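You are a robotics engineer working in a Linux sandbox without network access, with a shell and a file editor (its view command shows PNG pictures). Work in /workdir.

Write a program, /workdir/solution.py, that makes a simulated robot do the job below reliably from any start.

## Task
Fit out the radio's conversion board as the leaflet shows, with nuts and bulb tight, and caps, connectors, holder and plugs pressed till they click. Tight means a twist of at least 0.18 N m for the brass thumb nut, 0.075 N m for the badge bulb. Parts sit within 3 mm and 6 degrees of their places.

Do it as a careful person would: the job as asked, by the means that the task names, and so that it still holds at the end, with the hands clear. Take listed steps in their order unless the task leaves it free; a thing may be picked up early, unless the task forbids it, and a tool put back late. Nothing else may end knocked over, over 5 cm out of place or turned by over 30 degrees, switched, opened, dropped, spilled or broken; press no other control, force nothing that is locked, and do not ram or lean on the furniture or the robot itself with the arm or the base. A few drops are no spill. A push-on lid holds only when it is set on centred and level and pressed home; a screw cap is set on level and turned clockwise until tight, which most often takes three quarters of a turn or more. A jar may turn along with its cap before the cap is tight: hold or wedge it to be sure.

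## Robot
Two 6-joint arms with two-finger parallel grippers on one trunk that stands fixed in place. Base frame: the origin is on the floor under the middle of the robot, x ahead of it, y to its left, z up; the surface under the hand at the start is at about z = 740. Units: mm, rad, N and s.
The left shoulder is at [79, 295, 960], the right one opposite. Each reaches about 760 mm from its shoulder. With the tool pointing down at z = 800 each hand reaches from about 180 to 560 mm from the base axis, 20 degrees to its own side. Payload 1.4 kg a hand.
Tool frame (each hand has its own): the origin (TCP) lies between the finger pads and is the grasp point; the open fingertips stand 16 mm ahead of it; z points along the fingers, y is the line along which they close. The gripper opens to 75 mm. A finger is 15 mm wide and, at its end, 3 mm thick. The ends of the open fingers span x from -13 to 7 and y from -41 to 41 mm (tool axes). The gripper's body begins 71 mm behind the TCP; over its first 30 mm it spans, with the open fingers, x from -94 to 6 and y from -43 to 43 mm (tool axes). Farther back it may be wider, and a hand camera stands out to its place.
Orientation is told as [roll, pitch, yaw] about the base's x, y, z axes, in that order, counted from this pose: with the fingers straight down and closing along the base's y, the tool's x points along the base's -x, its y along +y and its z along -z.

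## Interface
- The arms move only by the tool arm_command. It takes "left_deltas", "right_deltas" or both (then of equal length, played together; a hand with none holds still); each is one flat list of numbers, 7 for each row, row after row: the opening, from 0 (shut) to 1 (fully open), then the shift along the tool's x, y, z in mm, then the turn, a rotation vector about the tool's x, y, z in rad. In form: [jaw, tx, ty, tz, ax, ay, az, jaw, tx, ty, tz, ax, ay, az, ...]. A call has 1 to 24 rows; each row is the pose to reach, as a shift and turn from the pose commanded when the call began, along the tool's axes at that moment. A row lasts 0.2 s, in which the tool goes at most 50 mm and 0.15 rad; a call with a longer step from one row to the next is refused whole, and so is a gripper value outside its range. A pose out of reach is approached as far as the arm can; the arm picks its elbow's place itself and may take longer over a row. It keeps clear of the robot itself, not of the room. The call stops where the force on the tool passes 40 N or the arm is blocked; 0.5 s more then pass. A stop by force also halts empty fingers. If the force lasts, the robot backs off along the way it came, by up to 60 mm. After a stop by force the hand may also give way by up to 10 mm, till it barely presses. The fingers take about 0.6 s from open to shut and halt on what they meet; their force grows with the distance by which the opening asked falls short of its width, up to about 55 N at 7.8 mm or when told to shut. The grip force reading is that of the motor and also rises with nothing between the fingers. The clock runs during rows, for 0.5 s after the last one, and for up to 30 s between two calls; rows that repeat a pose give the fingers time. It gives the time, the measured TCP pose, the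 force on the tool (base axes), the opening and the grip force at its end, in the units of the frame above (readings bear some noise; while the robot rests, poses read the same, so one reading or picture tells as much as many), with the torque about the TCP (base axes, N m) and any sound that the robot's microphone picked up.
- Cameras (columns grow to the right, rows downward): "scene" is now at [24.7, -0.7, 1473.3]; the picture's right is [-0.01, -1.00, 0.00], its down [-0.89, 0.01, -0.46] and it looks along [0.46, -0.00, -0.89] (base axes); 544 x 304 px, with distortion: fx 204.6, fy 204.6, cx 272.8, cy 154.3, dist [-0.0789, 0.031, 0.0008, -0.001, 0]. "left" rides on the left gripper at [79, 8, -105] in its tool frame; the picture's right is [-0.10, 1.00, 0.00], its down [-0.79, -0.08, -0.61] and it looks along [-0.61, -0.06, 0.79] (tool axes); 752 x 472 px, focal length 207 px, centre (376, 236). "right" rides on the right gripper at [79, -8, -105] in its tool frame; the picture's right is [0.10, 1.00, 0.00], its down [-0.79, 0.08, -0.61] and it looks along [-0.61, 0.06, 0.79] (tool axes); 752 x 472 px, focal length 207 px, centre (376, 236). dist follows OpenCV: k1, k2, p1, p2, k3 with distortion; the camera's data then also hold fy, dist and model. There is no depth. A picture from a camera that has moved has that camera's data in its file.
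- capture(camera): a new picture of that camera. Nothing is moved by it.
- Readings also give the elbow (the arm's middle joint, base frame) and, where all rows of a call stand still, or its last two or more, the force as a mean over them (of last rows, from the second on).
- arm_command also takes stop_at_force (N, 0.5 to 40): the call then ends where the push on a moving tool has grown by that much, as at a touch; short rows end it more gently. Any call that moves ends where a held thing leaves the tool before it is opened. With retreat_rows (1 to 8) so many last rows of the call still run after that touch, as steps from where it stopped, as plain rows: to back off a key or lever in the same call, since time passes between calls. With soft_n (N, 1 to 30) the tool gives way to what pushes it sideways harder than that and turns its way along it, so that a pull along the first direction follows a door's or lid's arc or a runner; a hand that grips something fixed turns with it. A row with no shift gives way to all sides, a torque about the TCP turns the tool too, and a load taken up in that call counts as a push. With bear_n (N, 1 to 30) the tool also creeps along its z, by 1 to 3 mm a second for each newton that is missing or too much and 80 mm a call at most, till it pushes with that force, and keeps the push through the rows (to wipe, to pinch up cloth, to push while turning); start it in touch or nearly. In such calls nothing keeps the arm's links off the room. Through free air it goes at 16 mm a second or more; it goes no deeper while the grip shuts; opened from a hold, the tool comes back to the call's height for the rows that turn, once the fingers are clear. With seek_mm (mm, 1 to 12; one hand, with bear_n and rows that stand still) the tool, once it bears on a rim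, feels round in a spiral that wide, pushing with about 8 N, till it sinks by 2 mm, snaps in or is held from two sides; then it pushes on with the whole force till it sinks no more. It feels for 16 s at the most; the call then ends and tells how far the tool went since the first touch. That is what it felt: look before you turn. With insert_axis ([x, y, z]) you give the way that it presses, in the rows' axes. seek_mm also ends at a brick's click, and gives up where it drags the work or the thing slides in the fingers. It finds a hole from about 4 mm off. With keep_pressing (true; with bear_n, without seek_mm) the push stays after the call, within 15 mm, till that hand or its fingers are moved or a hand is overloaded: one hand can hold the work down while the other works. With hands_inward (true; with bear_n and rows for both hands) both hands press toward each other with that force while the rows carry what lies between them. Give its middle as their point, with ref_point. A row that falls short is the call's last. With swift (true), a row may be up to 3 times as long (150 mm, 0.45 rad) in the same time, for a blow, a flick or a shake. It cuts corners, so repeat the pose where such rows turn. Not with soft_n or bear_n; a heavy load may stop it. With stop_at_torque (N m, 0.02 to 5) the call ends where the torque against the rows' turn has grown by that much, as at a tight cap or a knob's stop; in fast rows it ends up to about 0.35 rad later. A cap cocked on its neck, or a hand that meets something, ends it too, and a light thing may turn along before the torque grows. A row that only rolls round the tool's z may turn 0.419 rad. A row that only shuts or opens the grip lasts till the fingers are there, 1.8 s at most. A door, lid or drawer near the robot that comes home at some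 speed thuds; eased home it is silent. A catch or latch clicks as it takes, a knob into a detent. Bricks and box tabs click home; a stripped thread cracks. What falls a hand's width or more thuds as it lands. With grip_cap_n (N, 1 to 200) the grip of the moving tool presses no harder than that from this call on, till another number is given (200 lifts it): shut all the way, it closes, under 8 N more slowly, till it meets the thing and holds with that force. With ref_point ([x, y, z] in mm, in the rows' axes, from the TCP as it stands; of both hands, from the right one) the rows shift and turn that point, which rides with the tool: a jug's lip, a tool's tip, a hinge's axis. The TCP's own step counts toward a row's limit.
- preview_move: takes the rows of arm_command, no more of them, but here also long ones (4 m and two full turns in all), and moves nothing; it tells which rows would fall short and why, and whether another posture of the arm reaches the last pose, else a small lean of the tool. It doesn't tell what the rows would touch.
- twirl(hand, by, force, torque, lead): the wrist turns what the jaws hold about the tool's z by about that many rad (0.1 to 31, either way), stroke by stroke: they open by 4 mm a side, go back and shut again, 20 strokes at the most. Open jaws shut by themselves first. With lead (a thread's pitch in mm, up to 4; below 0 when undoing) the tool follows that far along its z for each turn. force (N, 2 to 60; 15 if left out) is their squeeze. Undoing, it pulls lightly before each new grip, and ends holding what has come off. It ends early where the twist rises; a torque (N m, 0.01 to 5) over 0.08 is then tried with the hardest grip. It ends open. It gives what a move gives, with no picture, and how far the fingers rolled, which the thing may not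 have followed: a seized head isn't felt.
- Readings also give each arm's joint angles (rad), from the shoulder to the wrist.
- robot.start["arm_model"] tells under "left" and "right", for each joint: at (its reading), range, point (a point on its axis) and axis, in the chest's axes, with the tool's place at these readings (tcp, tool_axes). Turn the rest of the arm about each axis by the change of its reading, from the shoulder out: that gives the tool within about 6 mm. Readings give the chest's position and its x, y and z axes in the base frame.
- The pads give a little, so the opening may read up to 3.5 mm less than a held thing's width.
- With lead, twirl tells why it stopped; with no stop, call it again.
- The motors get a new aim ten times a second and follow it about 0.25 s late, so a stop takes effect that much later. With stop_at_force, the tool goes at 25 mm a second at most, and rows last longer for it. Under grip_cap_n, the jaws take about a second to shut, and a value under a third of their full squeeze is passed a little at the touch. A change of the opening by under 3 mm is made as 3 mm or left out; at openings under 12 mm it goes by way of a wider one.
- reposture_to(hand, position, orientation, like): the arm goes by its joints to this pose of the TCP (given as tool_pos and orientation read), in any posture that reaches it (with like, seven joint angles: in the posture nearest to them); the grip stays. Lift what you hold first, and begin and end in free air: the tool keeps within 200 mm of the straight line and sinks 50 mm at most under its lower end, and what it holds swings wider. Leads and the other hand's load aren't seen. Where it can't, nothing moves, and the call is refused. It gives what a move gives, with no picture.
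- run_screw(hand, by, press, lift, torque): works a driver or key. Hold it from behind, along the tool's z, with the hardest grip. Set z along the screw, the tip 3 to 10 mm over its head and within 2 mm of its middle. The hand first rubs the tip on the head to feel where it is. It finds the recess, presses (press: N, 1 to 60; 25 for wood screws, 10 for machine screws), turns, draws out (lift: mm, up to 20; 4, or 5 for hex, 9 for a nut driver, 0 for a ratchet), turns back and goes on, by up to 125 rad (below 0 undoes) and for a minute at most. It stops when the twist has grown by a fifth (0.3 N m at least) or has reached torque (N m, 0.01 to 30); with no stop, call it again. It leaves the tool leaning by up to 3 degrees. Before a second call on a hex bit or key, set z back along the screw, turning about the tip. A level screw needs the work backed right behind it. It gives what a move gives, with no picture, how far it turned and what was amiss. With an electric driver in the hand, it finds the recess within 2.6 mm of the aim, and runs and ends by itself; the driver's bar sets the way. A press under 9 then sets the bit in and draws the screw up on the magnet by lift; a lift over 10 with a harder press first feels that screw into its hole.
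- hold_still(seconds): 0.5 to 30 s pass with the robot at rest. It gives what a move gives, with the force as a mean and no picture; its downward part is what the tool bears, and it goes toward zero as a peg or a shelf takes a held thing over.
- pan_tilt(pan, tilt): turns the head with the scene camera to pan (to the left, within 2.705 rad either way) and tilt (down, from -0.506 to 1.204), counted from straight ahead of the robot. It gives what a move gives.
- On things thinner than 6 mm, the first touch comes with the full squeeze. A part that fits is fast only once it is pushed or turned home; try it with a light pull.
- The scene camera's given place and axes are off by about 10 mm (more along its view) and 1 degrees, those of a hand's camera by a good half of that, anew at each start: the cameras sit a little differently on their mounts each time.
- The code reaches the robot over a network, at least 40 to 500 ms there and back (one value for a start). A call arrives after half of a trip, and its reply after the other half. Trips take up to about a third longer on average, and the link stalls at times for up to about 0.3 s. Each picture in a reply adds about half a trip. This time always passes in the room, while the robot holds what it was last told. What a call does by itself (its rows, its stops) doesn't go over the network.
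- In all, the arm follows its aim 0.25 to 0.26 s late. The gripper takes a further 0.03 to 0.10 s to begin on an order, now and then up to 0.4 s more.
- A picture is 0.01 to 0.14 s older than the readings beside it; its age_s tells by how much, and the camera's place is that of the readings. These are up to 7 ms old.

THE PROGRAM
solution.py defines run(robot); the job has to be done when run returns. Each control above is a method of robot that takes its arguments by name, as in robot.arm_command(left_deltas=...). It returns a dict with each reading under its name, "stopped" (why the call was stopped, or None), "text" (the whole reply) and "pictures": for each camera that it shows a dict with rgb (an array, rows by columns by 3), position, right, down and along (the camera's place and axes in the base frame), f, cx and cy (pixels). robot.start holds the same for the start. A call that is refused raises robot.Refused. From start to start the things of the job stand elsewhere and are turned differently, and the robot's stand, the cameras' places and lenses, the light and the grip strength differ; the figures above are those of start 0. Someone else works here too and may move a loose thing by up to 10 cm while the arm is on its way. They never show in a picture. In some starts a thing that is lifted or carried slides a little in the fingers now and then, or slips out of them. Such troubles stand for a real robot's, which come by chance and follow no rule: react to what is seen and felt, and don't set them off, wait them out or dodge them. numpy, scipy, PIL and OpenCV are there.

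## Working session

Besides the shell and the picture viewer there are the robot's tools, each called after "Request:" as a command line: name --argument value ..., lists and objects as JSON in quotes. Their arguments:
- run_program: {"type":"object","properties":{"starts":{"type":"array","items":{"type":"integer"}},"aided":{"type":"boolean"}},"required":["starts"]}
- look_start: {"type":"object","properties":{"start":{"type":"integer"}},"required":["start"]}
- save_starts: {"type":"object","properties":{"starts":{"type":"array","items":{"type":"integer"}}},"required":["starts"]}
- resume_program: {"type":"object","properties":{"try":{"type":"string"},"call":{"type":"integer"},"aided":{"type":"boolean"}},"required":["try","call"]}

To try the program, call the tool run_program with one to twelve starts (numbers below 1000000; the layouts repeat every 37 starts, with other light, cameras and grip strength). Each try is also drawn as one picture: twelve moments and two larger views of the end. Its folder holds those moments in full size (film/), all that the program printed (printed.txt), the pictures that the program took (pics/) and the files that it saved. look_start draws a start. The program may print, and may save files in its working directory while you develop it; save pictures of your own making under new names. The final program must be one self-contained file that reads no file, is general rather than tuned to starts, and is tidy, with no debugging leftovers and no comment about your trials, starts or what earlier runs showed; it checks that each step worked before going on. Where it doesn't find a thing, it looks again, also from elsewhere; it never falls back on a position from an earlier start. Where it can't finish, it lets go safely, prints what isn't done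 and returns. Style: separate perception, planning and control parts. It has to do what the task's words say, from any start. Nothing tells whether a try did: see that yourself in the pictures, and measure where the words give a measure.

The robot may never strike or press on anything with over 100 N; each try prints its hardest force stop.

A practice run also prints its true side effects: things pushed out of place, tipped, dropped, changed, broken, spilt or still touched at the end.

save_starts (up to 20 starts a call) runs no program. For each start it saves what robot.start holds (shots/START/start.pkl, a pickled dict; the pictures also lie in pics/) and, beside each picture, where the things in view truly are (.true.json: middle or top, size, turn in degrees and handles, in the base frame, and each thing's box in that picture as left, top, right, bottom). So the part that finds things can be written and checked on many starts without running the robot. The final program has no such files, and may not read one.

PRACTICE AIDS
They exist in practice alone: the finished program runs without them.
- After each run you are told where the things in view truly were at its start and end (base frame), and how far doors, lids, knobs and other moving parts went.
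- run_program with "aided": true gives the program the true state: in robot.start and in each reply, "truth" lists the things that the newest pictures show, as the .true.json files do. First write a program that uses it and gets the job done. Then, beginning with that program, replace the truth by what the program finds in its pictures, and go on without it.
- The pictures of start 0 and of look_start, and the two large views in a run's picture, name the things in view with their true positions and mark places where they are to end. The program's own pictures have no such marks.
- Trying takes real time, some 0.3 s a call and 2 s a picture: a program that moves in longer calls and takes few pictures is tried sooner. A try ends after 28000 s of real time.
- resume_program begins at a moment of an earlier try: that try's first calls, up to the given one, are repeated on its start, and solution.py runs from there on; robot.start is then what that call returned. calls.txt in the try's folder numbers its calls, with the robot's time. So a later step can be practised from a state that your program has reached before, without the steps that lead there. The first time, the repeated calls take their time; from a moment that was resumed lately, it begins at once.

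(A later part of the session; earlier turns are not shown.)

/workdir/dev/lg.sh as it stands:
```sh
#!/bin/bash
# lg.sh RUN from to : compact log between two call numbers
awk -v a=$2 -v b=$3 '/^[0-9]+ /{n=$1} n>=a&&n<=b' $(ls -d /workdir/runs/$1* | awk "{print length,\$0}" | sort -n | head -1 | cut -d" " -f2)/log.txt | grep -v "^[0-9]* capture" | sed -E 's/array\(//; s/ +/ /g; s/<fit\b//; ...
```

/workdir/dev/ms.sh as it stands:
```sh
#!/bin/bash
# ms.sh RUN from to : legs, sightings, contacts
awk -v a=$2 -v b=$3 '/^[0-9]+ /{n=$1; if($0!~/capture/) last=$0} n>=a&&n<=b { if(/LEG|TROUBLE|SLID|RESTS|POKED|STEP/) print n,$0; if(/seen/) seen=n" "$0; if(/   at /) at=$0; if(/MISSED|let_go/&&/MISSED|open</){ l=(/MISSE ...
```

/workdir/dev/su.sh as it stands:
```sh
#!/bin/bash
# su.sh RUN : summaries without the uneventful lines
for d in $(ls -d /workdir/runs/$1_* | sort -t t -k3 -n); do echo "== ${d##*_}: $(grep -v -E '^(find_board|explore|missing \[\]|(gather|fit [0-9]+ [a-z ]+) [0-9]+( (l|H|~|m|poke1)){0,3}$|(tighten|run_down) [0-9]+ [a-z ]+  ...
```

Request:
run_program --starts '[0,1,2,3,4,5,7,8,14,17,9,15]' --aided true

```text
start 0: the program ran to its end; ended at 1013 s after 669 calls; force stops 0; side effects: none; picture: runs/032_start0/film.png
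truly, at the start (base frame, mm): conversion board middle [476.0, 76.0, 778.0], turned -93.0 degrees; red amplifier module middle [549.0, -167.0, 751.0], turned 16.0 degrees; white spacer middle [516.0, -88.0, 747.0], turned 147.0 degrees; white spacer middle [610.0, 142.0, 747.0], turned 158.0 degrees; white spacer middle [439.0, -207.0, 747.0], turned -79.0 degrees; black power supply middle [541.0, 311.0, 756.0], turned 31.0 degrees; wooden clamp bar middle [300.0, 186.0, 746.0], turned -160.0 degrees; black post cap middle [442.0, -302.0, 746.0], turned -131.0 degrees; black post cap middle [299.0, -71.0, 746.0], turned 76.0 degrees; black post cap middle [486.0, -254.0, 746.0], turned -111.0 degrees; black post cap middle [341.0, -92.0, 746.0], turned -155.0 degrees; green terminal block middle [288.0, -139.0, 746.0], turned 174.0 degrees; green terminal block middle [610.0, -39.0, 746.0], turned -128.0 degrees; brass thumb nut middle [308.0, 108.0, 747.0], turned 12.0 degrees; brass thumb nut middle [414.0, 281.0, 747.0], turned -105.0 degrees; green lever connector middle [386.0, 399.0, 747.0], turned 0.0 degrees
truly, at the end (base frame, mm): conversion board middle [476.0, 75.0, 778.0], turned -93.0 degrees; red amplifier module middle [549.0, -167.0, 751.0], turned 16.0 degrees; white spacer middle [516.0, -88.0, 747.0], turned 147.0 degrees; white spacer middle [591.0, -93.0, 747.0], turned -108.0 degrees; white spacer middle [439.0, -207.0, 747.0], turned -79.0 degrees; black power supply middle [357.0, 465.0, 756.0], turned 164.0 degrees; wooden clamp bar middle [300.0, 186.0, 746.0], turned -160.0 degrees; black post cap middle [442.0, -302.0, 746.0], turned -131.0 degrees; black post cap middle [486.0, -254.0, 746.0], turned -111.0 degrees; green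 terminal block middle [288.0, -139.0, 746.0], turned 174.0 degrees; green terminal block middle [610.0, -39.0, 746.0], turned -128.0 degrees; brass thumb nut middle [308.0, 108.0, 747.0], turned 12.0 degrees; brass thumb nut middle [414.0, 281.0, 747.0], turned -105.0 degrees; green lever connector middle [384.0, 402.0, 747.0], turned 6.0 degrees; green lever connector middle [653.0, 399.0, 747.0], turned 119.0 degrees; badge lamp holder middle [443.0, -150.0, 753.0], turned -11.0 degrees
FAILED 11 the power supply does not go in

start 1: the program ran to its end; ended at 200 s after 110 calls; force stops 0; side effects: none; picture: runs/032_start1/film.png
truly, at the start (base frame, mm): conversion board middle [569.0, 34.0, 778.0], turned -89.0 degrees; red amplifier module middle [636.0, -179.0, 751.0], turned -80.0 degrees; white spacer middle [394.0, -225.0, 747.0], turned -48.0 degrees; white spacer middle [646.0, -331.0, 747.0], turned -163.0 degrees; white spacer middle [448.0, -179.0, 747.0], turned -62.0 degrees; white spacer middle [485.0, -363.0, 747.0], turned 74.0 degrees; black power supply middle [568.0, 251.0, 756.0], turned 132.0 degrees; wooden clamp bar middle [441.0, 408.0, 746.0], turned -151.0 degrees; black post cap middle [514.0, -170.0, 746.0], turned -27.0 degrees; black post cap middle [523.0, -237.0, 746.0], turned 89.0 degrees; black post cap middle [524.0, -291.0, 746.0], turned 164.0 degrees; green terminal block middle [605.0, -368.0, 746.0], turned -16.0 degrees; green terminal block middle [467.0, -241.0, 746.0], turned 80.0 degrees; brass thumb nut middle [722.0, 373.0, 747.0], turned -151.0 degrees; brass thumb nut middle [392.0, 202.0, 747.0], turned 50.0 degrees; green lever connector middle [434.0, 113.0, 747.0], turned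 -170.0 degrees
truly, at the end (base frame, mm): conversion board middle [569.0, 34.0, 778.0], turned -89.0 degrees; red amplifier module middle [636.0, -179.0, 751.0], turned -80.0 degrees; white spacer middle [394.0, -225.0, 747.0], turned -48.0 degrees; white spacer middle [646.0, -331.0, 747.0], turned -163.0 degrees; white spacer middle [448.0, -179.0, 747.0], turned -62.0 degrees; white spacer middle [485.0, -363.0, 747.0], turned 74.0 degrees; black power supply middle [620.0, 96.0, 771.0], turned -89.0 degrees; wooden clamp bar middle [621.0, 92.0, 793.0], turned -89.0 degrees; black post cap middle [514.0, -170.0, 746.0], turned -27.0 degrees; black post cap middle [523.0, -237.0, 746.0], turned 89.0 degrees; black post cap middle [524.0, -291.0, 746.0], turned 164.0 degrees; black post cap middle [718.0, -229.0, 746.0], turned 106.0 degrees; green terminal block middle [605.0, -368.0, 746.0], turned -16.0 degrees; green terminal block middle [467.0, -241.0, 746.0], turned 80.0 degrees; brass thumb nut middle [722.0, 373.0, 747.0], turned -151.0 degrees; brass thumb nut middle [392.0, 202.0, 747.0], turned 50.0 degrees

start 2: the program ran to its end; ended at 168 s after 95 calls; force stops 0; side effects: none; picture: runs/032_start2/film.png
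truly, at the start (base frame, mm): conversion board middle [507.0, 99.0, 778.0], turned -91.0 degrees; red amplifier module middle [617.0, -139.0, 751.0], turned -87.0 degrees; white spacer middle [421.0, -234.0, 747.0], turned 134.0 degrees; white spacer middle [439.0, -360.0, 747.0], turned 123.0 degrees; white spacer middle [499.0, -309.0, 747.0], turned -22.0 degrees; black power supply middle [653.0, 339.0, 756.0], turned -91.0 degrees; wooden clamp bar middle [430.0, 295.0, 746.0], turned 81.0 degrees; black post cap middle [477.0, -145.0, 746.0], turned -44.0 degrees; black post cap middle [445.0, -65.0, 746.0], turned -15.0 degrees; black post cap middle [512.0, -78.0, 746.0], turned -13.0 degrees; green terminal block middle [484.0, -253.0, 746.0], turned 80.0 degrees; green terminal block middle [332.0, -247.0, 746.0], turned 106.0 degrees; brass thumb nut middle [644.0, 120.0, 747.0], turned 120.0 degrees; brass thumb nut middle [357.0, 186.0, 747.0], turned -179.0 degrees; green lever connector middle [338.0, 341.0, 747.0], turned -123.0 degrees; green lever connector middle [566.0, 293.0, 747.0], turned -159.0 degrees
truly, at the end (base frame, mm): conversion board middle [507.0, 99.0, 778.0], turned -91.0 degrees; red amplifier module middle [617.0, -139.0, 751.0], turned -87.0 degrees; white spacer middle [421.0, -234.0, 747.0], turned 134.0 degrees; white spacer middle [439.0, -360.0, 747.0], turned 123.0 degrees; white spacer middle [711.0, -152.0, 747.0], turned 173.0 degrees; white spacer middle [499.0, -309.0, 747.0], turned -22.0 degrees; black power supply middle [561.0, 159.0, 771.0], turned -91.0 degrees; wooden clamp bar middle [560.0, 157.0, 793.0], turned 89.0 degrees; black post cap middle [477.0, -145.0, 746.0], turned -44.0 degrees;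 black post cap middle [445.0, -65.0, 746.0], turned -15.0 degrees; black post cap middle [674.0, -278.0, 746.0], turned -24.0 degrees; black post cap middle [512.0, -78.0, 746.0], turned -13.0 degrees; green terminal block middle [484.0, -253.0, 746.0], turned 80.0 degrees; green terminal block middle [332.0, -247.0, 746.0], turned 106.0 degrees; brass thumb nut middle [644.0, 120.0, 747.0], turned 120.0 degrees; brass thumb nut middle [357.0, 186.0, 747.0], turned -179.0 degrees

start 3: the program ran to its end; ended at 169 s after 101 calls; force stops 0; side effects: none; picture: runs/032_start3/film.png
truly, at the start (base frame, mm): conversion board middle [518.0, 48.0, 778.0], turned 92.0 degrees; red amplifier module middle [583.0, -270.0, 751.0], turned -9.0 degrees; white spacer middle [384.0, -166.0, 747.0], turned -32.0 degrees; white spacer middle [463.0, -233.0, 747.0], turned 148.0 degrees; white spacer middle [589.0, -178.0, 747.0], turned -143.0 degrees; white spacer middle [406.0, -256.0, 747.0], turned -85.0 degrees; black power supply middle [628.0, 289.0, 756.0], turned -77.0 degrees; wooden clamp bar middle [383.0, 228.0, 746.0], turned 83.0 degrees; black post cap middle [497.0, -405.0, 746.0], turned -150.0 degrees; black post cap middle [529.0, -125.0, 746.0], turned -36.0 degrees; black post cap middle [397.0, -316.0, 746.0], turned -102.0 degrees; green terminal block middle [380.0, -214.0, 746.0], turned 154.0 degrees; green terminal block middle [358.0, -286.0, 746.0], turned -57.0 degrees; brass thumb nut middle [487.0, 247.0, 747.0], turned -102.0 degrees; brass thumb nut middle [383.0, 114.0, 747.0], turned 71.0 degrees; green lever connector middle [372.0, 305.0, 747.0], turned -141.0 degrees
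truly, at the end (base frame, mm): conversion board middle [518.0, 48.0, 778.0], turned 92.0 degrees; red amplifier module middle [583.0, -270.0, 751.0], turned -9.0 degrees; white spacer middle [384.0, -166.0, 747.0], turned -32.0 degrees; white spacer middle [463.0, -233.0, 747.0], turned 148.0 degrees; white spacer middle [589.0, -178.0, 747.0], turned -143.0 degrees; white spacer middle [406.0, -256.0, 747.0], turned -85.0 degrees; black power supply middle [467.0, -17.0, 771.0], turned 92.0 degrees; wooden clamp bar middle [468.0, -12.0, 793.0], turned 92.0 degrees; black post cap middle [661.0, 28.0, 746.0], turned 121.0 degrees; black post cap middle [497.0, -405.0, 746.0], turned -150.0 degrees; black post cap middle [529.0, -125.0, 746.0], turned -36.0 degrees; black post cap middle [397.0, -316.0, 746.0], turned -102.0 degrees; green terminal block middle [380.0, -214.0, 746.0], turned 154.0 degrees; green terminal block middle [358.0, -286.0, 746.0], turned -57.0 degrees; brass thumb nut middle [487.0, 247.0, 747.0], turned -102.0 degrees; brass thumb nut middle [383.0, 114.0, 747.0], turned 71.0 degrees

start 4: the program ran to its end; ended at 163 s after 86 calls; force stops 0; side effects: none; picture: runs/032_start4/film.png
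truly, at the start (base frame, mm): conversion board middle [562.0, 125.0, 778.0], turned -92.0 degrees; red amplifier module middle [716.0, -184.0, 751.0], turned 92.0 degrees; white spacer middle [429.0, 172.0, 747.0], turned -111.0 degrees; white spacer middle [480.0, -222.0, 747.0], turned -7.0 degrees; white spacer middle [485.0, -59.0, 747.0], turned 171.0 degrees; black power supply middle [678.0, 337.0, 756.0], turned -108.0 degrees; wooden clamp bar middle [453.0, 396.0, 746.0], turned -133.0 degrees; black post cap middle [417.0, -36.0, 746.0], turned -80.0 degrees; black post cap middle [445.0, -220.0, 746.0], turned 41.0 degrees; black post cap middle [436.0, -167.0, 746.0], turned 68.0 degrees; black post cap middle [407.0, -95.0, 746.0], turned -7.0 degrees; green terminal block middle [523.0, -261.0, 746.0], turned -23.0 degrees; green terminal block middle [378.0, 105.0, 746.0], turned 101.0 degrees; brass thumb nut middle [706.0, 182.0, 747.0], turned -130.0 degrees; brass thumb nut middle [409.0, 220.0, 747.0], turned -114.0 degrees; green lever connector middle [528.0, 542.0, 747.0], turned -59.0 degrees
truly, at the end (base frame, mm): conversion board middle [562.0, 125.0, 778.0], turned -92.0 degrees; red amplifier module middle [716.0, -184.0, 751.0], turned 92.0 degrees; white spacer middle [583.0, -147.0, 747.0], turned 96.0 degrees; white spacer middle [480.0, -222.0, 747.0], turned -7.0 degrees; white spacer middle [485.0, -59.0, 747.0], turned 171.0 degrees; black power supply middle [615.0, 187.0, 771.0], turned -92.0 degrees; wooden clamp bar middle [615.0, 182.0, 793.0], turned -91.0 degrees; black post cap middle [417.0, -36.0, 746.0], turned -80.0 degrees; black post cap middle [445.0, -220.0, 746.0], turned 41.0 degrees; black post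 cap middle [436.0, -167.0, 746.0], turned 68.0 degrees; black post cap middle [407.0, -95.0, 746.0], turned -7.0 degrees; green terminal block middle [523.0, -261.0, 746.0], turned -23.0 degrees; green terminal block middle [378.0, 105.0, 746.0], turned 101.0 degrees; brass thumb nut middle [706.0, 182.0, 747.0], turned -130.0 degrees; brass thumb nut middle [409.0, 220.0, 747.0], turned -114.0 degrees; green lever connector middle [528.0, 542.0, 747.0], turned -59.0 degrees

start 5: the program ran to its end; ended at 158 s after 96 calls; force stops 0; side effects: none; picture: runs/032_start5/film.png
truly, at the start (base frame, mm): conversion board middle [475.0, -20.0, 778.0], turned -90.0 degrees; red amplifier module middle [423.0, -431.0, 751.0], turned 86.0 degrees; white spacer middle [500.0, -227.0, 747.0], turned 137.0 degrees; white spacer middle [603.0, -141.0, 747.0], turned 140.0 degrees; white spacer middle [353.0, -358.0, 747.0], turned 109.0 degrees; white spacer middle [325.0, -230.0, 747.0], turned -125.0 degrees; black power supply middle [638.0, 276.0, 756.0], turned 79.0 degrees; wooden clamp bar middle [547.0, 179.0, 746.0], turned -78.0 degrees; black post cap middle [394.0, -248.0, 746.0], turned -152.0 degrees; black post cap middle [456.0, -216.0, 746.0], turned 95.0 degrees; black post cap middle [399.0, -213.0, 746.0], turned 160.0 degrees; green terminal block middle [306.0, -392.0, 746.0], turned -88.0 degrees; green terminal block middle [505.0, -175.0, 746.0], turned 1.0 degrees; brass thumb nut middle [511.0, 233.0, 747.0], turned -166.0 degrees; brass thumb nut middle [272.0, 68.0, 747.0], turned 112.0 degrees; green lever connector middle [420.0, 208.0, 747.0], turned 112.0 degrees
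truly, at the end (base frame, mm): conversion board middle [475.0, -20.0, 778.0], turned -90.0 degrees; red amplifier module middle [423.0, -431.0, 751.0], turned 86.0 degrees; white spacer middle [500.0, -227.0, 747.0], turned 137.0 degrees; white spacer middle [603.0, -141.0, 747.0], turned 140.0 degrees; white spacer middle [353.0, -358.0, 747.0], turned 109.0 degrees; white spacer middle [325.0, -230.0, 747.0], turned -125.0 degrees; black power supply middle [527.0, 41.0, 771.0], turned -90.0 degrees; wooden clamp bar middle [527.0, 38.0, 797.0], turned -90.0 degrees; black post cap middle [394.0, -248.0, 746.0], turned -152.0 degrees; black post cap middle [456.0, -216.0, 746.0], turned 95.0 degrees; black post cap middle [638.0, -321.0, 746.0], turned -89.0 degrees; black post cap middle [399.0, -213.0, 746.0], turned 160.0 degrees; green terminal block middle [306.0, -392.0, 746.0], turned -88.0 degrees; green terminal block middle [505.0, -175.0, 746.0], turned 1.0 degrees; brass thumb nut middle [511.0, 233.0, 747.0], turned -166.0 degrees; brass thumb nut middle [272.0, 68.0, 747.0], turned 112.0 degrees

start 7: the program ran to its end; ended at 195 s after 111 calls; force stops 0; side effects: none; picture: runs/032_start7/film.png
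truly, at the start (base frame, mm): conversion board middle [507.0, 44.0, 778.0], turned -89.0 degrees; red amplifier module middle [757.0, -205.0, 751.0], turned 132.0 degrees; white spacer middle [537.0, -233.0, 747.0], turned 15.0 degrees; white spacer middle [485.0, -123.0, 747.0], turned -123.0 degrees; white spacer middle [406.0, -128.0, 747.0], turned 178.0 degrees; white spacer middle [653.0, 78.0, 747.0], turned -171.0 degrees; black power supply middle [648.0, 291.0, 756.0], turned -82.0 degrees; wooden clamp bar middle [340.0, 400.0, 746.0], turned 41.0 degrees; black post cap middle [575.0, -145.0, 746.0], turned -61.0 degrees; black post cap middle [350.0, -149.0, 746.0], turned -69.0 degrees; black post cap middle [505.0, -313.0, 746.0], turned 12.0 degrees; black post cap middle [380.0, -336.0, 746.0], turned -62.0 degrees; green terminal block middle [359.0, -191.0, 746.0], turned -27.0 degrees; green terminal block middle [362.0, -107.0, 746.0], turned 84.0 degrees; brass thumb nut middle [469.0, 208.0, 747.0], turned -78.0 degrees; brass thumb nut middle [359.0, 149.0, 747.0], turned 145.0 degrees
truly, at the end (base frame, mm): conversion board middle [507.0, 44.0, 778.0], turned -89.0 degrees; red amplifier module middle [757.0, -205.0, 751.0], turned 132.0 degrees; white spacer middle [537.0, -233.0, 747.0], turned 15.0 degrees; white spacer middle [485.0, -123.0, 747.0], turned -123.0 degrees; white spacer middle [406.0, -128.0, 747.0], turned 178.0 degrees; white spacer middle [653.0, 78.0, 747.0], turned -171.0 degrees; black power supply middle [558.0, 106.0, 771.0], turned -89.0 degrees; wooden clamp bar middle [558.0, 103.0, 793.0], turned 91.0 degrees; black post cap middle [575.0, -145.0, 746.0], turned -61.0 degrees; black post cap middle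 [350.0, -149.0, 746.0], turned -69.0 degrees; black post cap middle [505.0, -313.0, 746.0], turned 12.0 degrees; black post cap middle [380.0, -336.0, 746.0], turned -62.0 degrees; green terminal block middle [359.0, -191.0, 746.0], turned -27.0 degrees; green terminal block middle [362.0, -107.0, 746.0], turned 84.0 degrees; brass thumb nut middle [469.0, 208.0, 747.0], turned -78.0 degrees; brass thumb nut middle [359.0, 149.0, 747.0], turned 145.0 degrees

start 8: the program ran to its end; ended at 196 s after 108 calls; force stops 0; side effects: none; picture: runs/032_start8/film.png
truly, at the start (base frame, mm): conversion board middle [544.0, 40.0, 778.0], turned -94.0 degrees; red amplifier module middle [599.0, -186.0, 751.0], turned -83.0 degrees; white spacer middle [468.0, -241.0, 747.0], turned 61.0 degrees; white spacer middle [624.0, -309.0, 747.0], turned -32.0 degrees; white spacer middle [414.0, -243.0, 747.0], turned 46.0 degrees; white spacer middle [511.0, -128.0, 747.0], turned 131.0 degrees; black power supply middle [704.0, 335.0, 756.0], turned -97.0 degrees; wooden clamp bar middle [372.0, 88.0, 746.0], turned 178.0 degrees; black post cap middle [362.0, -225.0, 746.0], turned 81.0 degrees; black post cap middle [342.0, -127.0, 746.0], turned -21.0 degrees; black post cap middle [438.0, -194.0, 746.0], turned -9.0 degrees; black post cap middle [323.0, -182.0, 746.0], turned -164.0 degrees; green terminal block middle [371.0, -184.0, 746.0], turned -65.0 degrees; green terminal block middle [685.0, -242.0, 746.0], turned 105.0 degrees; brass thumb nut middle [625.0, 212.0, 747.0], turned -143.0 degrees; brass thumb nut middle [448.0, 328.0, 747.0], turned -156.0 degrees
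truly, at the end (base frame, mm): conversion board middle [543.0, 40.0, 778.0], turned -94.0 degrees; red amplifier module middle [599.0, -186.0, 751.0], turned -83.0 degrees; white spacer middle [468.0, -241.0, 747.0], turned 61.0 degrees; white spacer middle [624.0, -309.0, 747.0], turned -32.0 degrees; white spacer middle [414.0, -243.0, 747.0], turned 46.0 degrees; white spacer middle [511.0, -128.0, 747.0], turned 131.0 degrees; black power supply middle [600.0, 98.0, 771.0], turned -94.0 degrees; wooden clamp bar middle [599.0, 94.0, 793.0], turned -94.0 degrees; black post cap middle [362.0, -225.0, 746.0], turned 81.0 degrees; black post cap middle [342.0, -127.0, 746.0], turned -21.0 degrees; black post cap middle [438.0, -194.0, 746.0], turned -9.0 degrees; black post cap middle [323.0, -182.0, 746.0], turned -164.0 degrees; green terminal block middle [371.0, -184.0, 746.0], turned -65.0 degrees; green terminal block middle [685.0, -242.0, 746.0], turned 105.0 degrees; brass thumb nut middle [625.0, 212.0, 747.0], turned -143.0 degrees; brass thumb nut middle [448.0, 328.0, 747.0], turned -156.0 degrees

start 14: the program ran to its end; ended at 164 s after 93 calls; force stops 0; side effects: none; picture: runs/032_start14/film.png
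truly, at the start (base frame, mm): conversion board middle [578.0, 92.0, 778.0], turned -89.0 degrees; red amplifier module middle [592.0, -213.0, 751.0], turned 68.0 degrees; white spacer middle [438.0, 42.0, 747.0], turned 38.0 degrees; white spacer middle [558.0, -69.0, 747.0], turned -13.0 degrees; white spacer middle [390.0, 91.0, 747.0], turned 79.0 degrees; white spacer middle [355.0, -79.0, 747.0], turned 83.0 degrees; black power supply middle [628.0, 320.0, 756.0], turned -87.0 degrees; wooden clamp bar middle [483.0, 289.0, 746.0], turned -26.0 degrees; black post cap middle [429.0, -289.0, 746.0], turned -75.0 degrees; black post cap middle [369.0, -231.0, 746.0], turned -14.0 degrees; black post cap middle [466.0, -113.0, 746.0], turned -152.0 degrees; black post cap middle [525.0, -88.0, 746.0], turned -4.0 degrees; green terminal block middle [422.0, -130.0, 746.0], turned -165.0 degrees; green terminal block middle [424.0, 132.0, 746.0], turned -53.0 degrees; brass thumb nut middle [398.0, 227.0, 747.0], turned -1.0 degrees; brass thumb nut middle [423.0, 451.0, 747.0], turned 78.0 degrees
truly, at the end (base frame, mm): conversion board middle [578.0, 92.0, 778.0], turned -89.0 degrees; red amplifier module middle [592.0, -213.0, 751.0], turned 68.0 degrees; white spacer middle [558.0, -69.0, 747.0], turned -13.0 degrees; black power supply middle [629.0, 157.0, 771.0], turned -89.0 degrees; wooden clamp bar middle [628.0, 152.0, 793.0], turned -88.0 degrees; black post cap middle [429.0, -289.0, 746.0], turned -75.0 degrees; black post cap middle [369.0, -231.0, 746.0], turned -14.0 degrees; black post cap middle [466.0, -113.0, 746.0], turned -152.0 degrees; black post cap middle [525.0, -88.0, 746.0], turned -4.0 degrees; green terminal block middle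 [422.0, -130.0, 746.0], turned -165.0 degrees; green terminal block middle [424.0, 132.0, 746.0], turned -53.0 degrees; brass thumb nut middle [398.0, 227.0, 747.0], turned -1.0 degrees; brass thumb nut middle [423.0, 451.0, 747.0], turned 78.0 degrees; green lever connector middle [445.0, 384.0, 747.0], turned 132.0 degrees; green lever connector middle [691.0, 359.0, 747.0], turned -164.0 degrees; badge lamp holder middle [355.0, 322.0, 753.0], turned -47.0 degrees

start 17: the program ran to its end; ended at 456 s after 283 calls; force stops 0; side effects: none; picture: runs/032_start17/film.png
truly, at the start (base frame, mm): conversion board middle [593.0, 141.0, 778.0], turned -91.0 degrees; red amplifier module middle [619.0, -119.0, 751.0], turned -84.0 degrees; white spacer middle [449.0, 182.0, 747.0], turned 145.0 degrees; white spacer middle [450.0, -15.0, 747.0], turned -88.0 degrees; white spacer middle [420.0, -59.0, 747.0], turned 116.0 degrees; black power supply middle [688.0, 350.0, 756.0], turned -153.0 degrees; wooden clamp bar middle [564.0, 343.0, 746.0], turned 56.0 degrees; black post cap middle [529.0, -266.0, 746.0], turned 7.0 degrees; black post cap middle [382.0, -37.0, 746.0], turned 149.0 degrees; black post cap middle [488.0, -137.0, 746.0], turned -90.0 degrees; green terminal block middle [446.0, -203.0, 746.0], turned 33.0 degrees; green terminal block middle [412.0, -97.0, 746.0], turned -96.0 degrees; brass thumb nut middle [507.0, 420.0, 747.0], turned 157.0 degrees; brass thumb nut middle [421.0, 459.0, 747.0], turned -161.0 degrees; green lever connector middle [420.0, 249.0, 747.0], turned 19.0 degrees; green lever connector middle [392.0, 299.0, 747.0], turned 70.0 degrees
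truly, at the end (base frame, mm): conversion board middle [595.0, 143.0, 778.0], turned -92.0 degrees; red amplifier module middle [619.0, -119.0, 751.0], turned -84.0 degrees; white spacer middle [577.0, -32.0, 747.0], turned 9.0 degrees; white spacer middle [450.0, -15.0, 747.0], turned -88.0 degrees; white spacer middle [420.0, -59.0, 747.0], turned 116.0 degrees; black power supply middle [650.0, 204.0, 771.0], turned -92.0 degrees; wooden clamp bar middle [649.0, 198.0, 793.0], turned 88.0 degrees; black post cap middle [529.0, -266.0, 746.0], turned 7.0 degrees; black post cap middle [719.0, -173.0, 746.0], turned 2.0 degrees; black post cap middle [488.0, -137.0, 746.0], turned -90.0 degrees; green terminal block middle [446.0, -203.0, 746.0], turned 33.0 degrees; green terminal block middle [412.0, -97.0, 746.0], turned -96.0 degrees; brass thumb nut middle [507.0, 420.0, 747.0], turned 157.0 degrees; brass thumb nut middle [421.0, 459.0, 747.0], turned -161.0 degrees; green lever connector middle [420.0, 249.0, 747.0], turned 19.0 degrees; green lever connector middle [392.0, 299.0, 747.0], turned 70.0 degrees

start 9: the program ran to its end; ended at 173 s after 95 calls; force stops 0; side effects: none; picture: runs/032_start9/film.png
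truly, at the start (base frame, mm): conversion board middle [525.0, 30.0, 778.0], turned -90.0 degrees; red amplifier module middle [516.0, -354.0, 751.0], turned -76.0 degrees; white spacer middle [659.0, 128.0, 747.0], turned -172.0 degrees; white spacer middle [483.0, -140.0, 747.0], turned -116.0 degrees; white spacer middle [623.0, -228.0, 747.0], turned 132.0 degrees; white spacer middle [389.0, -194.0, 747.0], turned -94.0 degrees; black power supply middle [621.0, 285.0, 756.0], turned -84.0 degrees; wooden clamp bar middle [476.0, 440.0, 746.0], turned -158.0 degrees; black post cap middle [545.0, -207.0, 746.0], turned 149.0 degrees; black post cap middle [394.0, -253.0, 746.0], turned -147.0 degrees; black post cap middle [384.0, -125.0, 746.0], turned 168.0 degrees; green terminal block middle [442.0, -146.0, 746.0], turned -59.0 degrees; green terminal block middle [557.0, -152.0, 746.0], turned 24.0 degrees; brass thumb nut middle [463.0, 248.0, 747.0], turned 4.0 degrees; brass thumb nut middle [554.0, 209.0, 747.0], turned -97.0 degrees; green lever connector middle [381.0, 282.0, 747.0], turned -30.0 degrees
truly, at the end (base frame, mm): conversion board middle [525.0, 30.0, 778.0], turned -90.0 degrees; red amplifier module middle [516.0, -354.0, 751.0], turned -76.0 degrees; white spacer middle [659.0, 128.0, 747.0], turned -172.0 degrees; white spacer middle [483.0, -140.0, 747.0], turned -116.0 degrees; white spacer middle [623.0, -228.0, 747.0], turned 132.0 degrees; white spacer middle [389.0, -194.0, 747.0], turned -94.0 degrees; black power supply middle [578.0, 92.0, 771.0], turned -90.0 degrees; wooden clamp bar middle [578.0, 88.0, 793.0], turned -90.0 degrees; black post cap middle [545.0, -207.0, 746.0], turned 149.0 degrees; black post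 cap middle [695.0, -201.0, 746.0], turned 124.0 degrees; black post cap middle [394.0, -253.0, 746.0], turned -147.0 degrees; black post cap middle [384.0, -125.0, 746.0], turned 168.0 degrees; green terminal block middle [442.0, -146.0, 746.0], turned -59.0 degrees; green terminal block middle [557.0, -152.0, 746.0], turned 24.0 degrees; brass thumb nut middle [463.0, 248.0, 747.0], turned 4.0 degrees; brass thumb nut middle [554.0, 209.0, 747.0], turned -97.0 degrees

start 15: the program ran to its end; ended at 219 s after 126 calls; force stops 0; side effects: none; picture: runs/032_start15/film.png
truly, at the start (base frame, mm): conversion board middle [569.0, -34.0, 778.0], turned -87.0 degrees; red amplifier module middle [633.0, -288.0, 751.0], turned 167.0 degrees; white spacer middle [414.0, -167.0, 747.0], turned 11.0 degrees; white spacer middle [665.0, -375.0, 747.0], turned -22.0 degrees; white spacer middle [420.0, -286.0, 747.0], turned 165.0 degrees; black power supply middle [651.0, 215.0, 756.0], turned -97.0 degrees; wooden clamp bar middle [400.0, 0.0, 746.0], turned -104.0 degrees; black post cap middle [509.0, -217.0, 746.0], turned 49.0 degrees; black post cap middle [625.0, -205.0, 746.0], turned 4.0 degrees; black post cap middle [559.0, -415.0, 746.0], turned -58.0 degrees; green terminal block middle [394.0, -344.0, 746.0], turned -138.0 degrees; green terminal block middle [517.0, -427.0, 746.0], turned 130.0 degrees; brass thumb nut middle [399.0, 168.0, 747.0], turned 90.0 degrees; brass thumb nut middle [427.0, 104.0, 747.0], turned -41.0 degrees; green lever connector middle [515.0, 263.0, 747.0], turned 76.0 degrees; green lever connector middle [467.0, 378.0, 747.0], turned -53.0 degrees
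truly, at the end (base frame, mm): conversion board middle [569.0, -34.0, 778.0], turned -87.0 degrees; red amplifier module middle [633.0, -288.0, 751.0], turned 167.0 degrees; white spacer middle [414.0, -167.0, 747.0], turned 11.0 degrees; white spacer middle [665.0, -375.0, 747.0], turned -22.0 degrees; white spacer middle [707.0, -120.0, 747.0], turned -145.0 degrees; white spacer middle [420.0, -286.0, 747.0], turned 165.0 degrees; black power supply middle [618.0, 31.0, 771.0], turned -88.0 degrees; wooden clamp bar middle [619.0, 26.0, 793.0], turned -87.0 degrees; black post cap middle [509.0, -217.0, 746.0], turned 49.0 degrees; black post cap middle [704.0, -3.0, 746.0], turned 20.0 degrees; black post cap middle [625.0, -205.0, 746.0], turned 4.0 degrees; black post cap middle [559.0, -415.0, 746.0], turned -58.0 degrees; green terminal block middle [394.0, -344.0, 746.0], turned -138.0 degrees; green terminal block middle [517.0, -427.0, 746.0], turned 130.0 degrees; brass thumb nut middle [399.0, 168.0, 747.0], turned 90.0 degrees; brass thumb nut middle [427.0, 104.0, 747.0], turned -41.0 degrees
```

```bash
cd /workdir && dev/su.sh 032 500; dev/ms.sh 032_start0 0 330 200 | head -60
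```

```text
== start0: 11 power supply 30 ^ m m m m m m m m [98: does not go in] ^ l ^ m m ~ m m m m m m [176: does not go in] ^ ~ l ^ m m ~ m m ~ m m m m [265: does not go in] ^ l ^ m m m m m m m m [340: does not go in] ^ l ^ m m m m m m m m [416: does not go in] ^ l ^ ~ m m m m ~ m m m m [505: does not go in] ^ l ^ ~ m m m m m m m m [587: does not go in] ^ l ^ m m m m m m m m [655: does not go in] ^ l;FAILED 11;cpu 58 calls 669 left [11, 12];
== start1: missing ['thumb nut'];11 power supply 30 ~ ^ [48: the board is not where it was] ^ l ^;cpu 30 calls 110 left [];
== start2: 11 power supply 29 [38: is not held right] ^ l;cpu 25 calls 95 left [];
== start3: 11 power supply 31 [40: is not held right] ^ l ^ ~;cpu 24 calls 101 left [];
== start4: missing ['amplifier'];cpu 22 calls 86 left [];
== start5: 11 power supply 30 ^ m ~ m;cpu 25 calls 96 left [];
== start7: 11 power supply 31 [40: is not held right] ^ l m m;cpu 29 calls 111 left [];
== start8: 11 power supply 33 ^ l ^ ~;cpu 27 calls 108 left [];
== start9: 11 power supply 31 [40: is not held right] l;cpu 26 calls 95 left [];
== start14: cpu 22 calls 93 left [];
== start15: missing ['amplifier', 'stand'];11 power supply 30 [40: : the held thing left the to] s m ~ m ~ m ~;cpu 36 calls 126 left [];
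== start17: missing ['thumb nut'];11 power supply 36 l ^ ~ m m [90: the board is not where it was] ^ ~ l ^ m m m m m m m m [178: does not go in] ^ ~ l ~ ^ ~ [208: the board is not where it was] ^ ~ l ^ ~ l ~;cpu 51 calls 283 left [];
 STEP find_board
4 STEP explore
30 STEP fit 11 power supply
30 LEG power supply [544. 313. 756.] left yaw 32 tilt 20 skew [0. 0.] -> yaw -93 tilt 20 final lean 0.00 width 43
MISS 49 seen [-0.8 1.9 10.1 0.2 0.1 0.3] slid [0.1 -1.2 0.3] TRUE-err [-0.6 -0.7 -0.2] tilt 0 (0) dyaw 1 | at [0.9 -1.7 8.7 -0.3 -0.5 0. ] F [1.5 -0.4 16.1] M [0.44 -0.16 0.02] gap 42.6 54.8
MISS 54 seen [0.1 -0.3 9. -0.2 -0.6 0.1] slid [0.1 -1.2 0.3] TRUE-err [-1.3 -0.6 -0. ] tilt 1 (1) dyaw 1 | at [0.9 -1.7 8.5 -0.3 -0.5 0.1] F [-4.8 0.5 15.3] M [0.32 -0.1 -0.04] gap 42.6 54.7
MISS 58 seen [1.2 0.1 9.1 -0.3 -0.4 0.2] slid [0. -1.2 0.3] TRUE-err [-1.4 -1. -0.1] tilt 0 (1) dyaw 1 | at [1.7 -1.7 8.6 -0.5 -0.3 0.4] F [1.9 0.9 16.5] M [0.32 -0.03 0.04] gap 42.6 54.9
MISS 62 seen [-0.7 0.1 9. -0.3 -0.3 -0.1] slid [-0. -1.1 0.3] TRUE-err [-0.5 -1. -0. ] tilt 0 (0) dyaw 0 | at [-0.7 -1.2 7.8 -0.3 -0.3 0.1] F [-5.8 -0.5 16.6] M [0.23 -0.18 -0.03] gap 42.6 54.4
MISS 69 seen [-0.7 -0.4 8.5 -0.1 -0. 0.5] slid [-0.1 -1.1 0.3] TRUE-err [-0.5 -0.4 -0.5] tilt 0 (0) dyaw 1 | at [3.7 0.6 7.5 0.1 -0.4 -0.4] F [-8.3 2.8 16. ] M [-0.01 -0.64 -0.07] gap 42.6 55.2
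MISS 76 seen [2.5 2.8 7.9 0.2 -0.7 -0.6] slid [-0.1 -1.1 0.4] TRUE-err [-0.8 -0.5 0.1] tilt 1 (1) dyaw 1 | at [-1.6 3. 8.3 0.4 -0.1 0.1] F [0.3 -2.4 17.4] M [0.57 -0.45 -0.03] gap 42.6 55.2
MISS 84 seen [0.7 3.3 8.1 0.8 0.3 -0.1] slid [-0.1 -1. 0.4] TRUE-err [-1.2 -0.8 -0.2] tilt 1 (1) dyaw 0 | at [2. -2.2 7.9 -0.2 0. 0.5] F [2.8 0. 15.8] M [0.26 -0.11 0. ] gap 42.6 55.3
MISS 92 seen [-4.3 -1.6 8.9 -0.8 0.1 0.8] slid [-0.1 -1. 0.4] TRUE-err [-1. -0.6 -0.9] tilt 1 (1) dyaw 0 | at [-2.2 -2. 7.8 -0.4 -0.1 0.5] F [-3.2 0.9 15.8] M [0.23 -0.06 0. ] gap 42.6 54.9
98 TROUBLE the power supply does not go in
IN 92 seen [-4.3 -1.6 8.9 -0.8 0.1 0.8] slid [-0.1 -1. 0.4] TRUE-err [-1. -0.6 -0.9] tilt 1 (1) dyaw 0 | at [-3.7 -2.4 14.8 -0.8 0.4 0.4] F [-3.2 -0.2 9.9] M [-0.03 0.04 -0.03] gap 42.6 54.7
111 LEG power supply [359. 471. 756.] left yaw 1 tilt 5 skew [0. 0.] -> yaw -93 tilt 5 final lean 0.09 width 43
MISS 129 seen [-0.9 3.5 9.7 5.2 -0.3 -0. ] slid [-0.6 -1.5 2.1] TRUE-err [-2.4 -1. 1.3] tilt 4 (5) dyaw 0 | at [-2.6 1.4 5.8 5.2 0.7 0.2] F [-1.9 0. 7.2] M [0.4 0.17 0.01] gap 42.9 54.5
MISS 136 seen [-1.1 1.6 9.9 5.1 0.5 -0. ] slid [-0.6 -1.6 2.1] TRUE-err [-2.4 -1.1 1. ] tilt 4 (5) dyaw 1 | at [-0.3 1.6 5.5 5.6 0.4 -0.1] F [6.5 -5.3 6.4] M [0.55 0.19 0.02] gap 42.6 54.6
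141 SLID
MISS 147 seen [0.4 2.2 6.1 5.2 0.4 0. ] slid [-0.1 -2.6 3.1] TRUE-err [-1.8 -0.6 0.8] tilt 5 (5) dyaw 1 | at [0.1 1.1 4.9 5.1 0.5 0.1] F [-5.9 0.8 5.8] M [0.37 -0.01 0.09] gap 42.6 55.3
MISS 150 seen [-1.2 0.4 9.2 4.9 0.4 -0.4] slid [-0.1 -2.7 3.1] TRUE-err [-2.2 0. 0.8] tilt 4 (5) dyaw 0 | at [-1.1 1.3 5.8 5.3 0.4 0. ] F [3.8 -4.2 7.8] M [0.55 0.15 0.01] gap 42.6 54.8
MISS 154 seen [-1. 3.2 9.1 4.9 0.1 0. ] slid [-0.1 -2.7 3.1] TRUE-err [-2.4 -0.8 0.9] tilt 5 (5) dyaw 1 | at [0.7 4.1 5.5 5.3 0.2 0.1] F [3.5 -1.7 6. ] M [-0.05 -0.12 -0.02] gap 42.6 54.3
MISS 165 seen [1. 3.6 5.3 5.9 0. 0.1] slid [-0.1 -2.7 3.1] TRUE-err [-1.3 -1.7 0.8] tilt 6 (6) dyaw 1 | at [0.9 2. 4.2 5.8 0.1 0.1] F [-5.4 2. 4.6] M [0.15 0.03 0.03] gap 42.6 54.6
MISS 168 seen [-1.4 3.1 11.9 5.2 -0.1 0.5] slid [-0.1 -2.7 3.1] TRUE-err [-2. -0.5 1.1] tilt 5 (5) dyaw 1 | at [-1.5 2.7 5.8 5. 0.4 0.2] F [3.8 -2. 9.3] M [0.12 -0.01 -0.02] gap 42.6 54.1
MISS 173 seen [-1.2 -0. 8.3 5.2 0.1 -0.2] slid [-0.1 -2.7 3.1] TRUE-err [-2. -1.4 0.7] tilt 5 (5) dyaw 1 | at [0. 0.5 5.5 5.9 0.2 -0.2] F [-4.5 0.6 5.7] M [0.34 0.06 0.02] gap 42.6 53.9
176 TROUBLE the power supply does not go in
182 SLID
IN 173 seen [-1.2 -0. 8.3 5.2 0.1 -0.2] slid [-0.1 -2.7 3.1] TRUE-err [-2. -1.4 0.7] tilt 5 (5) dyaw 1 | at [1.1 -0.5 23. 4.7 -1.1 0.1] F [-1. 0.5 3.2] M [0.04 -0.18 -0.02] gap 42.6 55.0
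189 LEG power supply [358. 470. 756.] left yaw 157 tilt -20 skew [0. -24.] -> yaw 87 tilt -20 final lean 0.00 width 43
MISS 206 seen [3.2 1.2 10.7 0.3 -0.4 0.1] slid [0.2 1.2 -1.6] TRUE-err [7.5 0.7 -0.7] tilt 3 (0) dyaw 2 | at [3.1 -0.3 7.3 0. -1.4 -0.1] F [-0.6 1.1 7.7] M [0.13 -0.07 0.09] gap 42.9 45.7
MISS 214 seen [3.5 0. 12.4 -0.7 0.9 1.3] slid [5.6 1.4 -2.9] TRUE-err [2.8 0.5 -2.5] tilt 2 (1) dyaw 1 | at [2. -2.1 8.9 -0.7 -2. 0.3] F [0.8 4.9 13. ] M [0.23 0.01 0.1 ] gap 42.9 44.2
222 SLID
MISS 222 seen [1.3 -0.2 7.5 -0.5 -0.9 0.4] slid [5.2 4.5 -2.6] TRUE-err [1.6 0.5 -0.5] tilt 2 (1) dyaw 1 | at [2.1 -1. 6.4 0. -1.1 -0.1] F [-0.4 4.7 11.6] M [0.24 0. 0. ] gap 42.9 44.5
MISS 227 seen [1.6 0.6 8.9 0.1 -0.4 -0. ] slid [5.7 3.7 -2.1] TRUE-err [1.1 -0.2 -0.9] tilt 2 (0) dyaw 0 | at [4.4 -1.2 7.4 -0.4 -0.6 0.1] F [-7.6 6.7 12.6] M [0.22 -0.12 0.07] gap 42.6 54.7
235 SLID
MISS 235 seen [1.3 0.1 7.9 -0.2 -1.7 0.2] slid [6.1 3.9 -1.3] TRUE-err [1.9 -0.8 0.2] tilt 1 (2) dyaw -0 | at [-2.6 -0.3 6.9 -0.1 -0.8 -0.1] F [-4.8 3.1 9.3] M [0.35 -0.22 0.1 ] gap 42.6 54.1
MISS 243 seen [0.9 0.9 7.1 -0.3 0.1 0.3] slid [6.4 3.1 -0.9] TRUE-err [1.7 -0.6 -0.2] tilt 3 (0) dyaw -0 | at [4. -1.1 6.1 -0.2 -0.1 0. ] F [-5.9 6.2 11.1] M [0.62 -0.02 0.07] gap 42.6 54.3
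MISS 251 seen [0.9 1. 7.8 -0.2 0.2 0.2] slid [6.5 2.9 -0.7] TRUE-err [1.7 -0.6 -0.9] tilt 4 (0) dyaw -0 | at [4.9 -0.3 6.6 0.2 -0.5 -0.1] F [-6.6 8.6 11.2] M [0.43 0. -0.09] gap 42.6 54.5
MISS 259 seen [2.9 0.7 9.6 0.1 -1.7 0.3] slid [6.5 2.8 -0.5] TRUE-err [2.3 -1.1 -0.5] tilt 2 (2) dyaw -0 | at [0.3 0.6 6.4 0.3 -1.2 -0.1] F [-5.3 0.4 7.3] M [0.28 -0.13 0.07] gap 42.6 55.0
265 TROUBLE the power supply does not go in
IN 259 seen [2.9 0.7 9.6 0.1 -1.7 0.3] slid [6.5 2.8 -0.5] TRUE-err [2.3 -1.1 -0.5] tilt 2 (2) dyaw -0 | at [0.7 1.1 20. -0.3 0.9 -0.1] F [-2.2 -1.4 3. ] M [0.01 0.17 0.02] gap 42.6 54.5
278 LEG power supply [357. 469. 756.] left yaw 1 tilt -0 skew [0. 0.] -> yaw 87 tilt -0 final lean 0.00 width 43
MISS 295 seen [1.2 2.9 10.1 0.1 0.1 0.2] slid [-1.2 -0.6 -1.1] TRUE-err [1.3 -0.5 -0.1] tilt 1 (0) dyaw -0 | at [1.9 -1.5 9.1 -0.2 -1. -0.2] F [2. 0. 15.9] M [0.43 -0.17 0.03] gap 42.6 54.9
MISS 302 seen [0.7 -0.4 9.6 -0.1 -0.7 -0.1] slid [-1.2 -0.6 -1.1] TRUE-err [1.2 -0.3 -0.5] tilt 2 (1) dyaw 0 | at [0.4 -1. 8.6 -0.2 -0.5 -0.2] F [-0.1 2.3 14.5] M [0.33 -0.09 0.02] gap 42.6 55.2
MISS 306 seen [-0.5 -0. 9. -0.3 -0.2 -0.1] slid [-1.3 -0.5 -1. ] TRUE-err [1.2 -0.8 -0. ] tilt 2 (0) dyaw 0 | at [-0.3 -0.8 8.8 -0.1 -0.3 0. ] F [1.7 2.1 16.2] M [0.4 -0.03 0. ] gap 42.6 54.9
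MISS 310 seen [0. 0.8 8.6 -0.2 -0.2 0.2] slid [-1.3 -0.5 -1. ] TRUE-err [1.7 -0.5 0.3] tilt 2 (0) dyaw -0 | at [1.1 -0.4 8.1 -0.4 -0.5 -0.1] F [-6.2 2.4 14.4] M [0.3 -0.26 0.13] gap 42.6 54.8
MISS 314 seen [0.1 0.2 9.2 -0.2 -0.7 0.2] slid [-1.3 -0.5 -1. ] TRUE-err [1.7 0.1 -0.2] tilt 2 (1) dyaw -0 | at [-0.6 -0.4 8.1 0.2 -0.5 0.2] F [-0.1 -0.5 14.2] M [0.32 -0.2 0.08] gap 42.6 54.9
MISS 319 seen [0.4 0.4 8.3 -0.2 0.6 -0.1] slid [-1.3 -0.5 -1. ] TRUE-err [1.1 -0.1 -0.4] tilt 1 (1) dyaw 0 | at [2.8 -0.3 8. 0. -0.5 0.1] F [-6.2 3.7 16.7] M [0.31 -0.23 0.07] gap 42.6 55.5
```

```bash
cd /workdir/dev && cat sw.py | head -40; ls ../runs/032_start0/st | sort -n | head -40 | tr '\n' ' '; ./lg.sh 032_start0 30 52 170
```

```text
"""sw.py RUN:n:span ... : plain + overlay panels"""
from sv import *
ps=[]
for a in sys.argv[1:]:
    r,n,span=a.split(':'); p=panel(r,n,float(span),440); ps.append(p)
cv2.imwrite('/workdir/v/a.png',grid(ps,3))
6.jpg 6.pkl 8.jpg 8.pkl 10.jpg 10.pkl 12.jpg 12.pkl 14.jpg 14.pkl 16.jpg 16.pkl 20.jpg 20.pkl 22.jpg 22.pkl 24.jpg 24.pkl 26.jpg 26.pkl 28.jpg 28.pkl 30.jpg 30.pkl 33.jpg 33.pkl 36.jpg 36.pkl 40.jpg 40.pkl 45.jpg 45.pkl 47.jpg 47.pkl 49.jpg 49.pkl 54.jpg 54.pkl 58.jpg 58.pkl  fit board 224 0.72 1 [1.6 -0.7 0.3 -0.1 -0.2 -0. ]
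CHECKPOINT 30
STEP fit 11 power supply
 LEG power supply [544. 313. 756.] left yaw 32 tilt 20 skew [0. 0.] -> yaw -93 tilt 20 final lean 0.00 width 43
31 70s r park<travel<pick 22 [268.4 -485.2 999.6] F [-0.2 -1.3 -1.6]  gap 74.9 0.0
32 73s l travel<pick<fetch 11 [522.1 298.7 802. ] F [-2.3 -0.7 2. ]  gap 67.1 0.0
 fit board 410 0.80 4 [-1.1 0.2 -0.3 0.2 0.3 0.1]
 fit power supply 303 0.67 13 [2.1 1.5 -1.6 0.1 -0.4 -0.3]
 fit power supply 303 0.67 11 [2.1 1.5 -1.6 0.1 -0.5 -0.3]
34 75s l glide<pick<fetch 3 [522. 298.4 782.6] F [-0.2 0.8 1.5]  gap 67.1 0.0
35 76s l glide<pick<fetch 3 [522.1 302.1 766.9] F [-0.2 -1.1 1.2]  gap 67.1 0.0
 fit power supply 315 0.64 3 [0.7 0.3 -0.7 0. -0.2 -0.1]
37 78s l settle<pick<fetch 4 [521.6 300.2 764.3] F [2.9 0.4 0.7]  gap 67.1 0.1
38 80s l close<pick<fetch 2 [521.8 300.5 764.1] F [0.26 0.46 1.51]  gap 42.6 55.4
39 81s l glide<rise<pick 3 [519.2 301.4 783.3] F [0.1 -0.6 -4.9]  gap 42.6 55.0
 fit power supply 303 0.63 4 [1.3 0.4 -0.3 0.2 -0.1 -0.4]
 fit power supply 303 0.63 3 [1.3 0.4 -0.3 0.2 -0.1 -0.4]
 fit power supply 303 0.63 3 [1.3 0.4 -0.3 0.2 -0.1 -0.4]
 HOIST
41 86s l travel<come_over 18 [377. 294.2 1053.5] F [3.2 0.8 -0.7]  gap 42.6 54.4
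42 90s l travel<come_over 18 [371.9 238.6 1054.5] F [-2.8 0.7 -3.8]  gap 42.6 55.0
43 94s l travel<come_over 18 [375.6 178.2 996.9] F [-0.5 0.8 -0.7]  gap 42.6 55.0
44 96s l travel<come_over 7 [533.1 165.2 854.5] F [-10.7 0.7 -2.7]  gap 42.6 55.0
 fit board 682 0.66 6 [-0.6 0.2 0.7 -0.3 -0.3 -0.1]
 fit power supply 302 0.63 3 [-0.3 -1.4 -0.9 0. 0.1 -0.1]
 fit power supply 302 0.63 2 [-0.3 -1.5 -0.8 -0. 0.1 -0.1]
 fit power supply 302 0.64 2 [-0.3 -1.5 -0.8 -0. 0.1 -0.1]
46 99s l glide<come_over 5 [533.8 165.4 799.1] F [-4. 0.2 -0.2]  gap 42.6 55.4
 at [0.8 2.3 17.8 0.1 0.3 0. ]
 fit board 506 0.55 1 [0.4 -0.1 -0.2 0.1 -0. -0. ]
 fit power supply 303 0.64 1 [-0.2 -1.2 -0.7 -0. 0. 0. ]
 fit power supply 303 0.64 1 [-0.2 -1.3 -0.8 -0.1 0. 0. ]
 fit power supply 303 0.64 1 [-0.3 -1.3 -0.8 -0.1 0. 0. ]
 seen [0.1 3. 17.8 0.1 0.2 0.1] slid [0.2 -1.3 0.3] sd [0.2 0.6] TRUE-err [-0.6 -0.8 0.1] tilt 0 (0) dyaw 1
48 101s l glide 3 [532.7 165.3 791.3] F [-0.2 -0.2 0.1]  gap 42.6 54.9
 at [-0.4 1.3 10. 0.1 0.2 0.1]
 fit board 506 0.57 0 [0.1 0.2 -0.3 -0. 0.2 -0.1]
 fit power supply 303 0.65 1 [-0.2 -1.2 -0.7 -0. 0.1 0.1]
 fit power supply 303 0.65 1 [-0.2 -1.3 -0.7 -0. 0.1 0.1]
 fit power supply 303 0.65 1 [-0.2 -1.3 -0.7 -0. 0.1 0.1]
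 seen [-0.8 1.9 10.1 0.2 0.1 0.3] slid [0.1 -1.2 0.3] sd [0.2 0.6] TRUE-err [-0.6 -0.7 -0.2] tilt 0 (0) dyaw 1
50 103s l settle 4 [531.7 165.7 790.3] F [-5.6 0.4 4.1]  gap 42.6 55.3
 at [-0.4 0.2 9.5 0.3 -0.1 -0. ]
51 104s l glide 4 [530.2 165.2 787.1] F [1.5 -0.4 16.1]  gap 42.6 54.8
 at [0.9 -1.7 8.7 -0.3 -0.5 0. ]
 MISSED [0.17 0.42] next [0. -0.5]
52 106s l glide 4 [531. 164.4 791.8] F [-6.3 1.5 -1.9]  gap 42.6 54.9
 at [1.3 -0.7 11.1 -0.1 -0.6 0.1]
```

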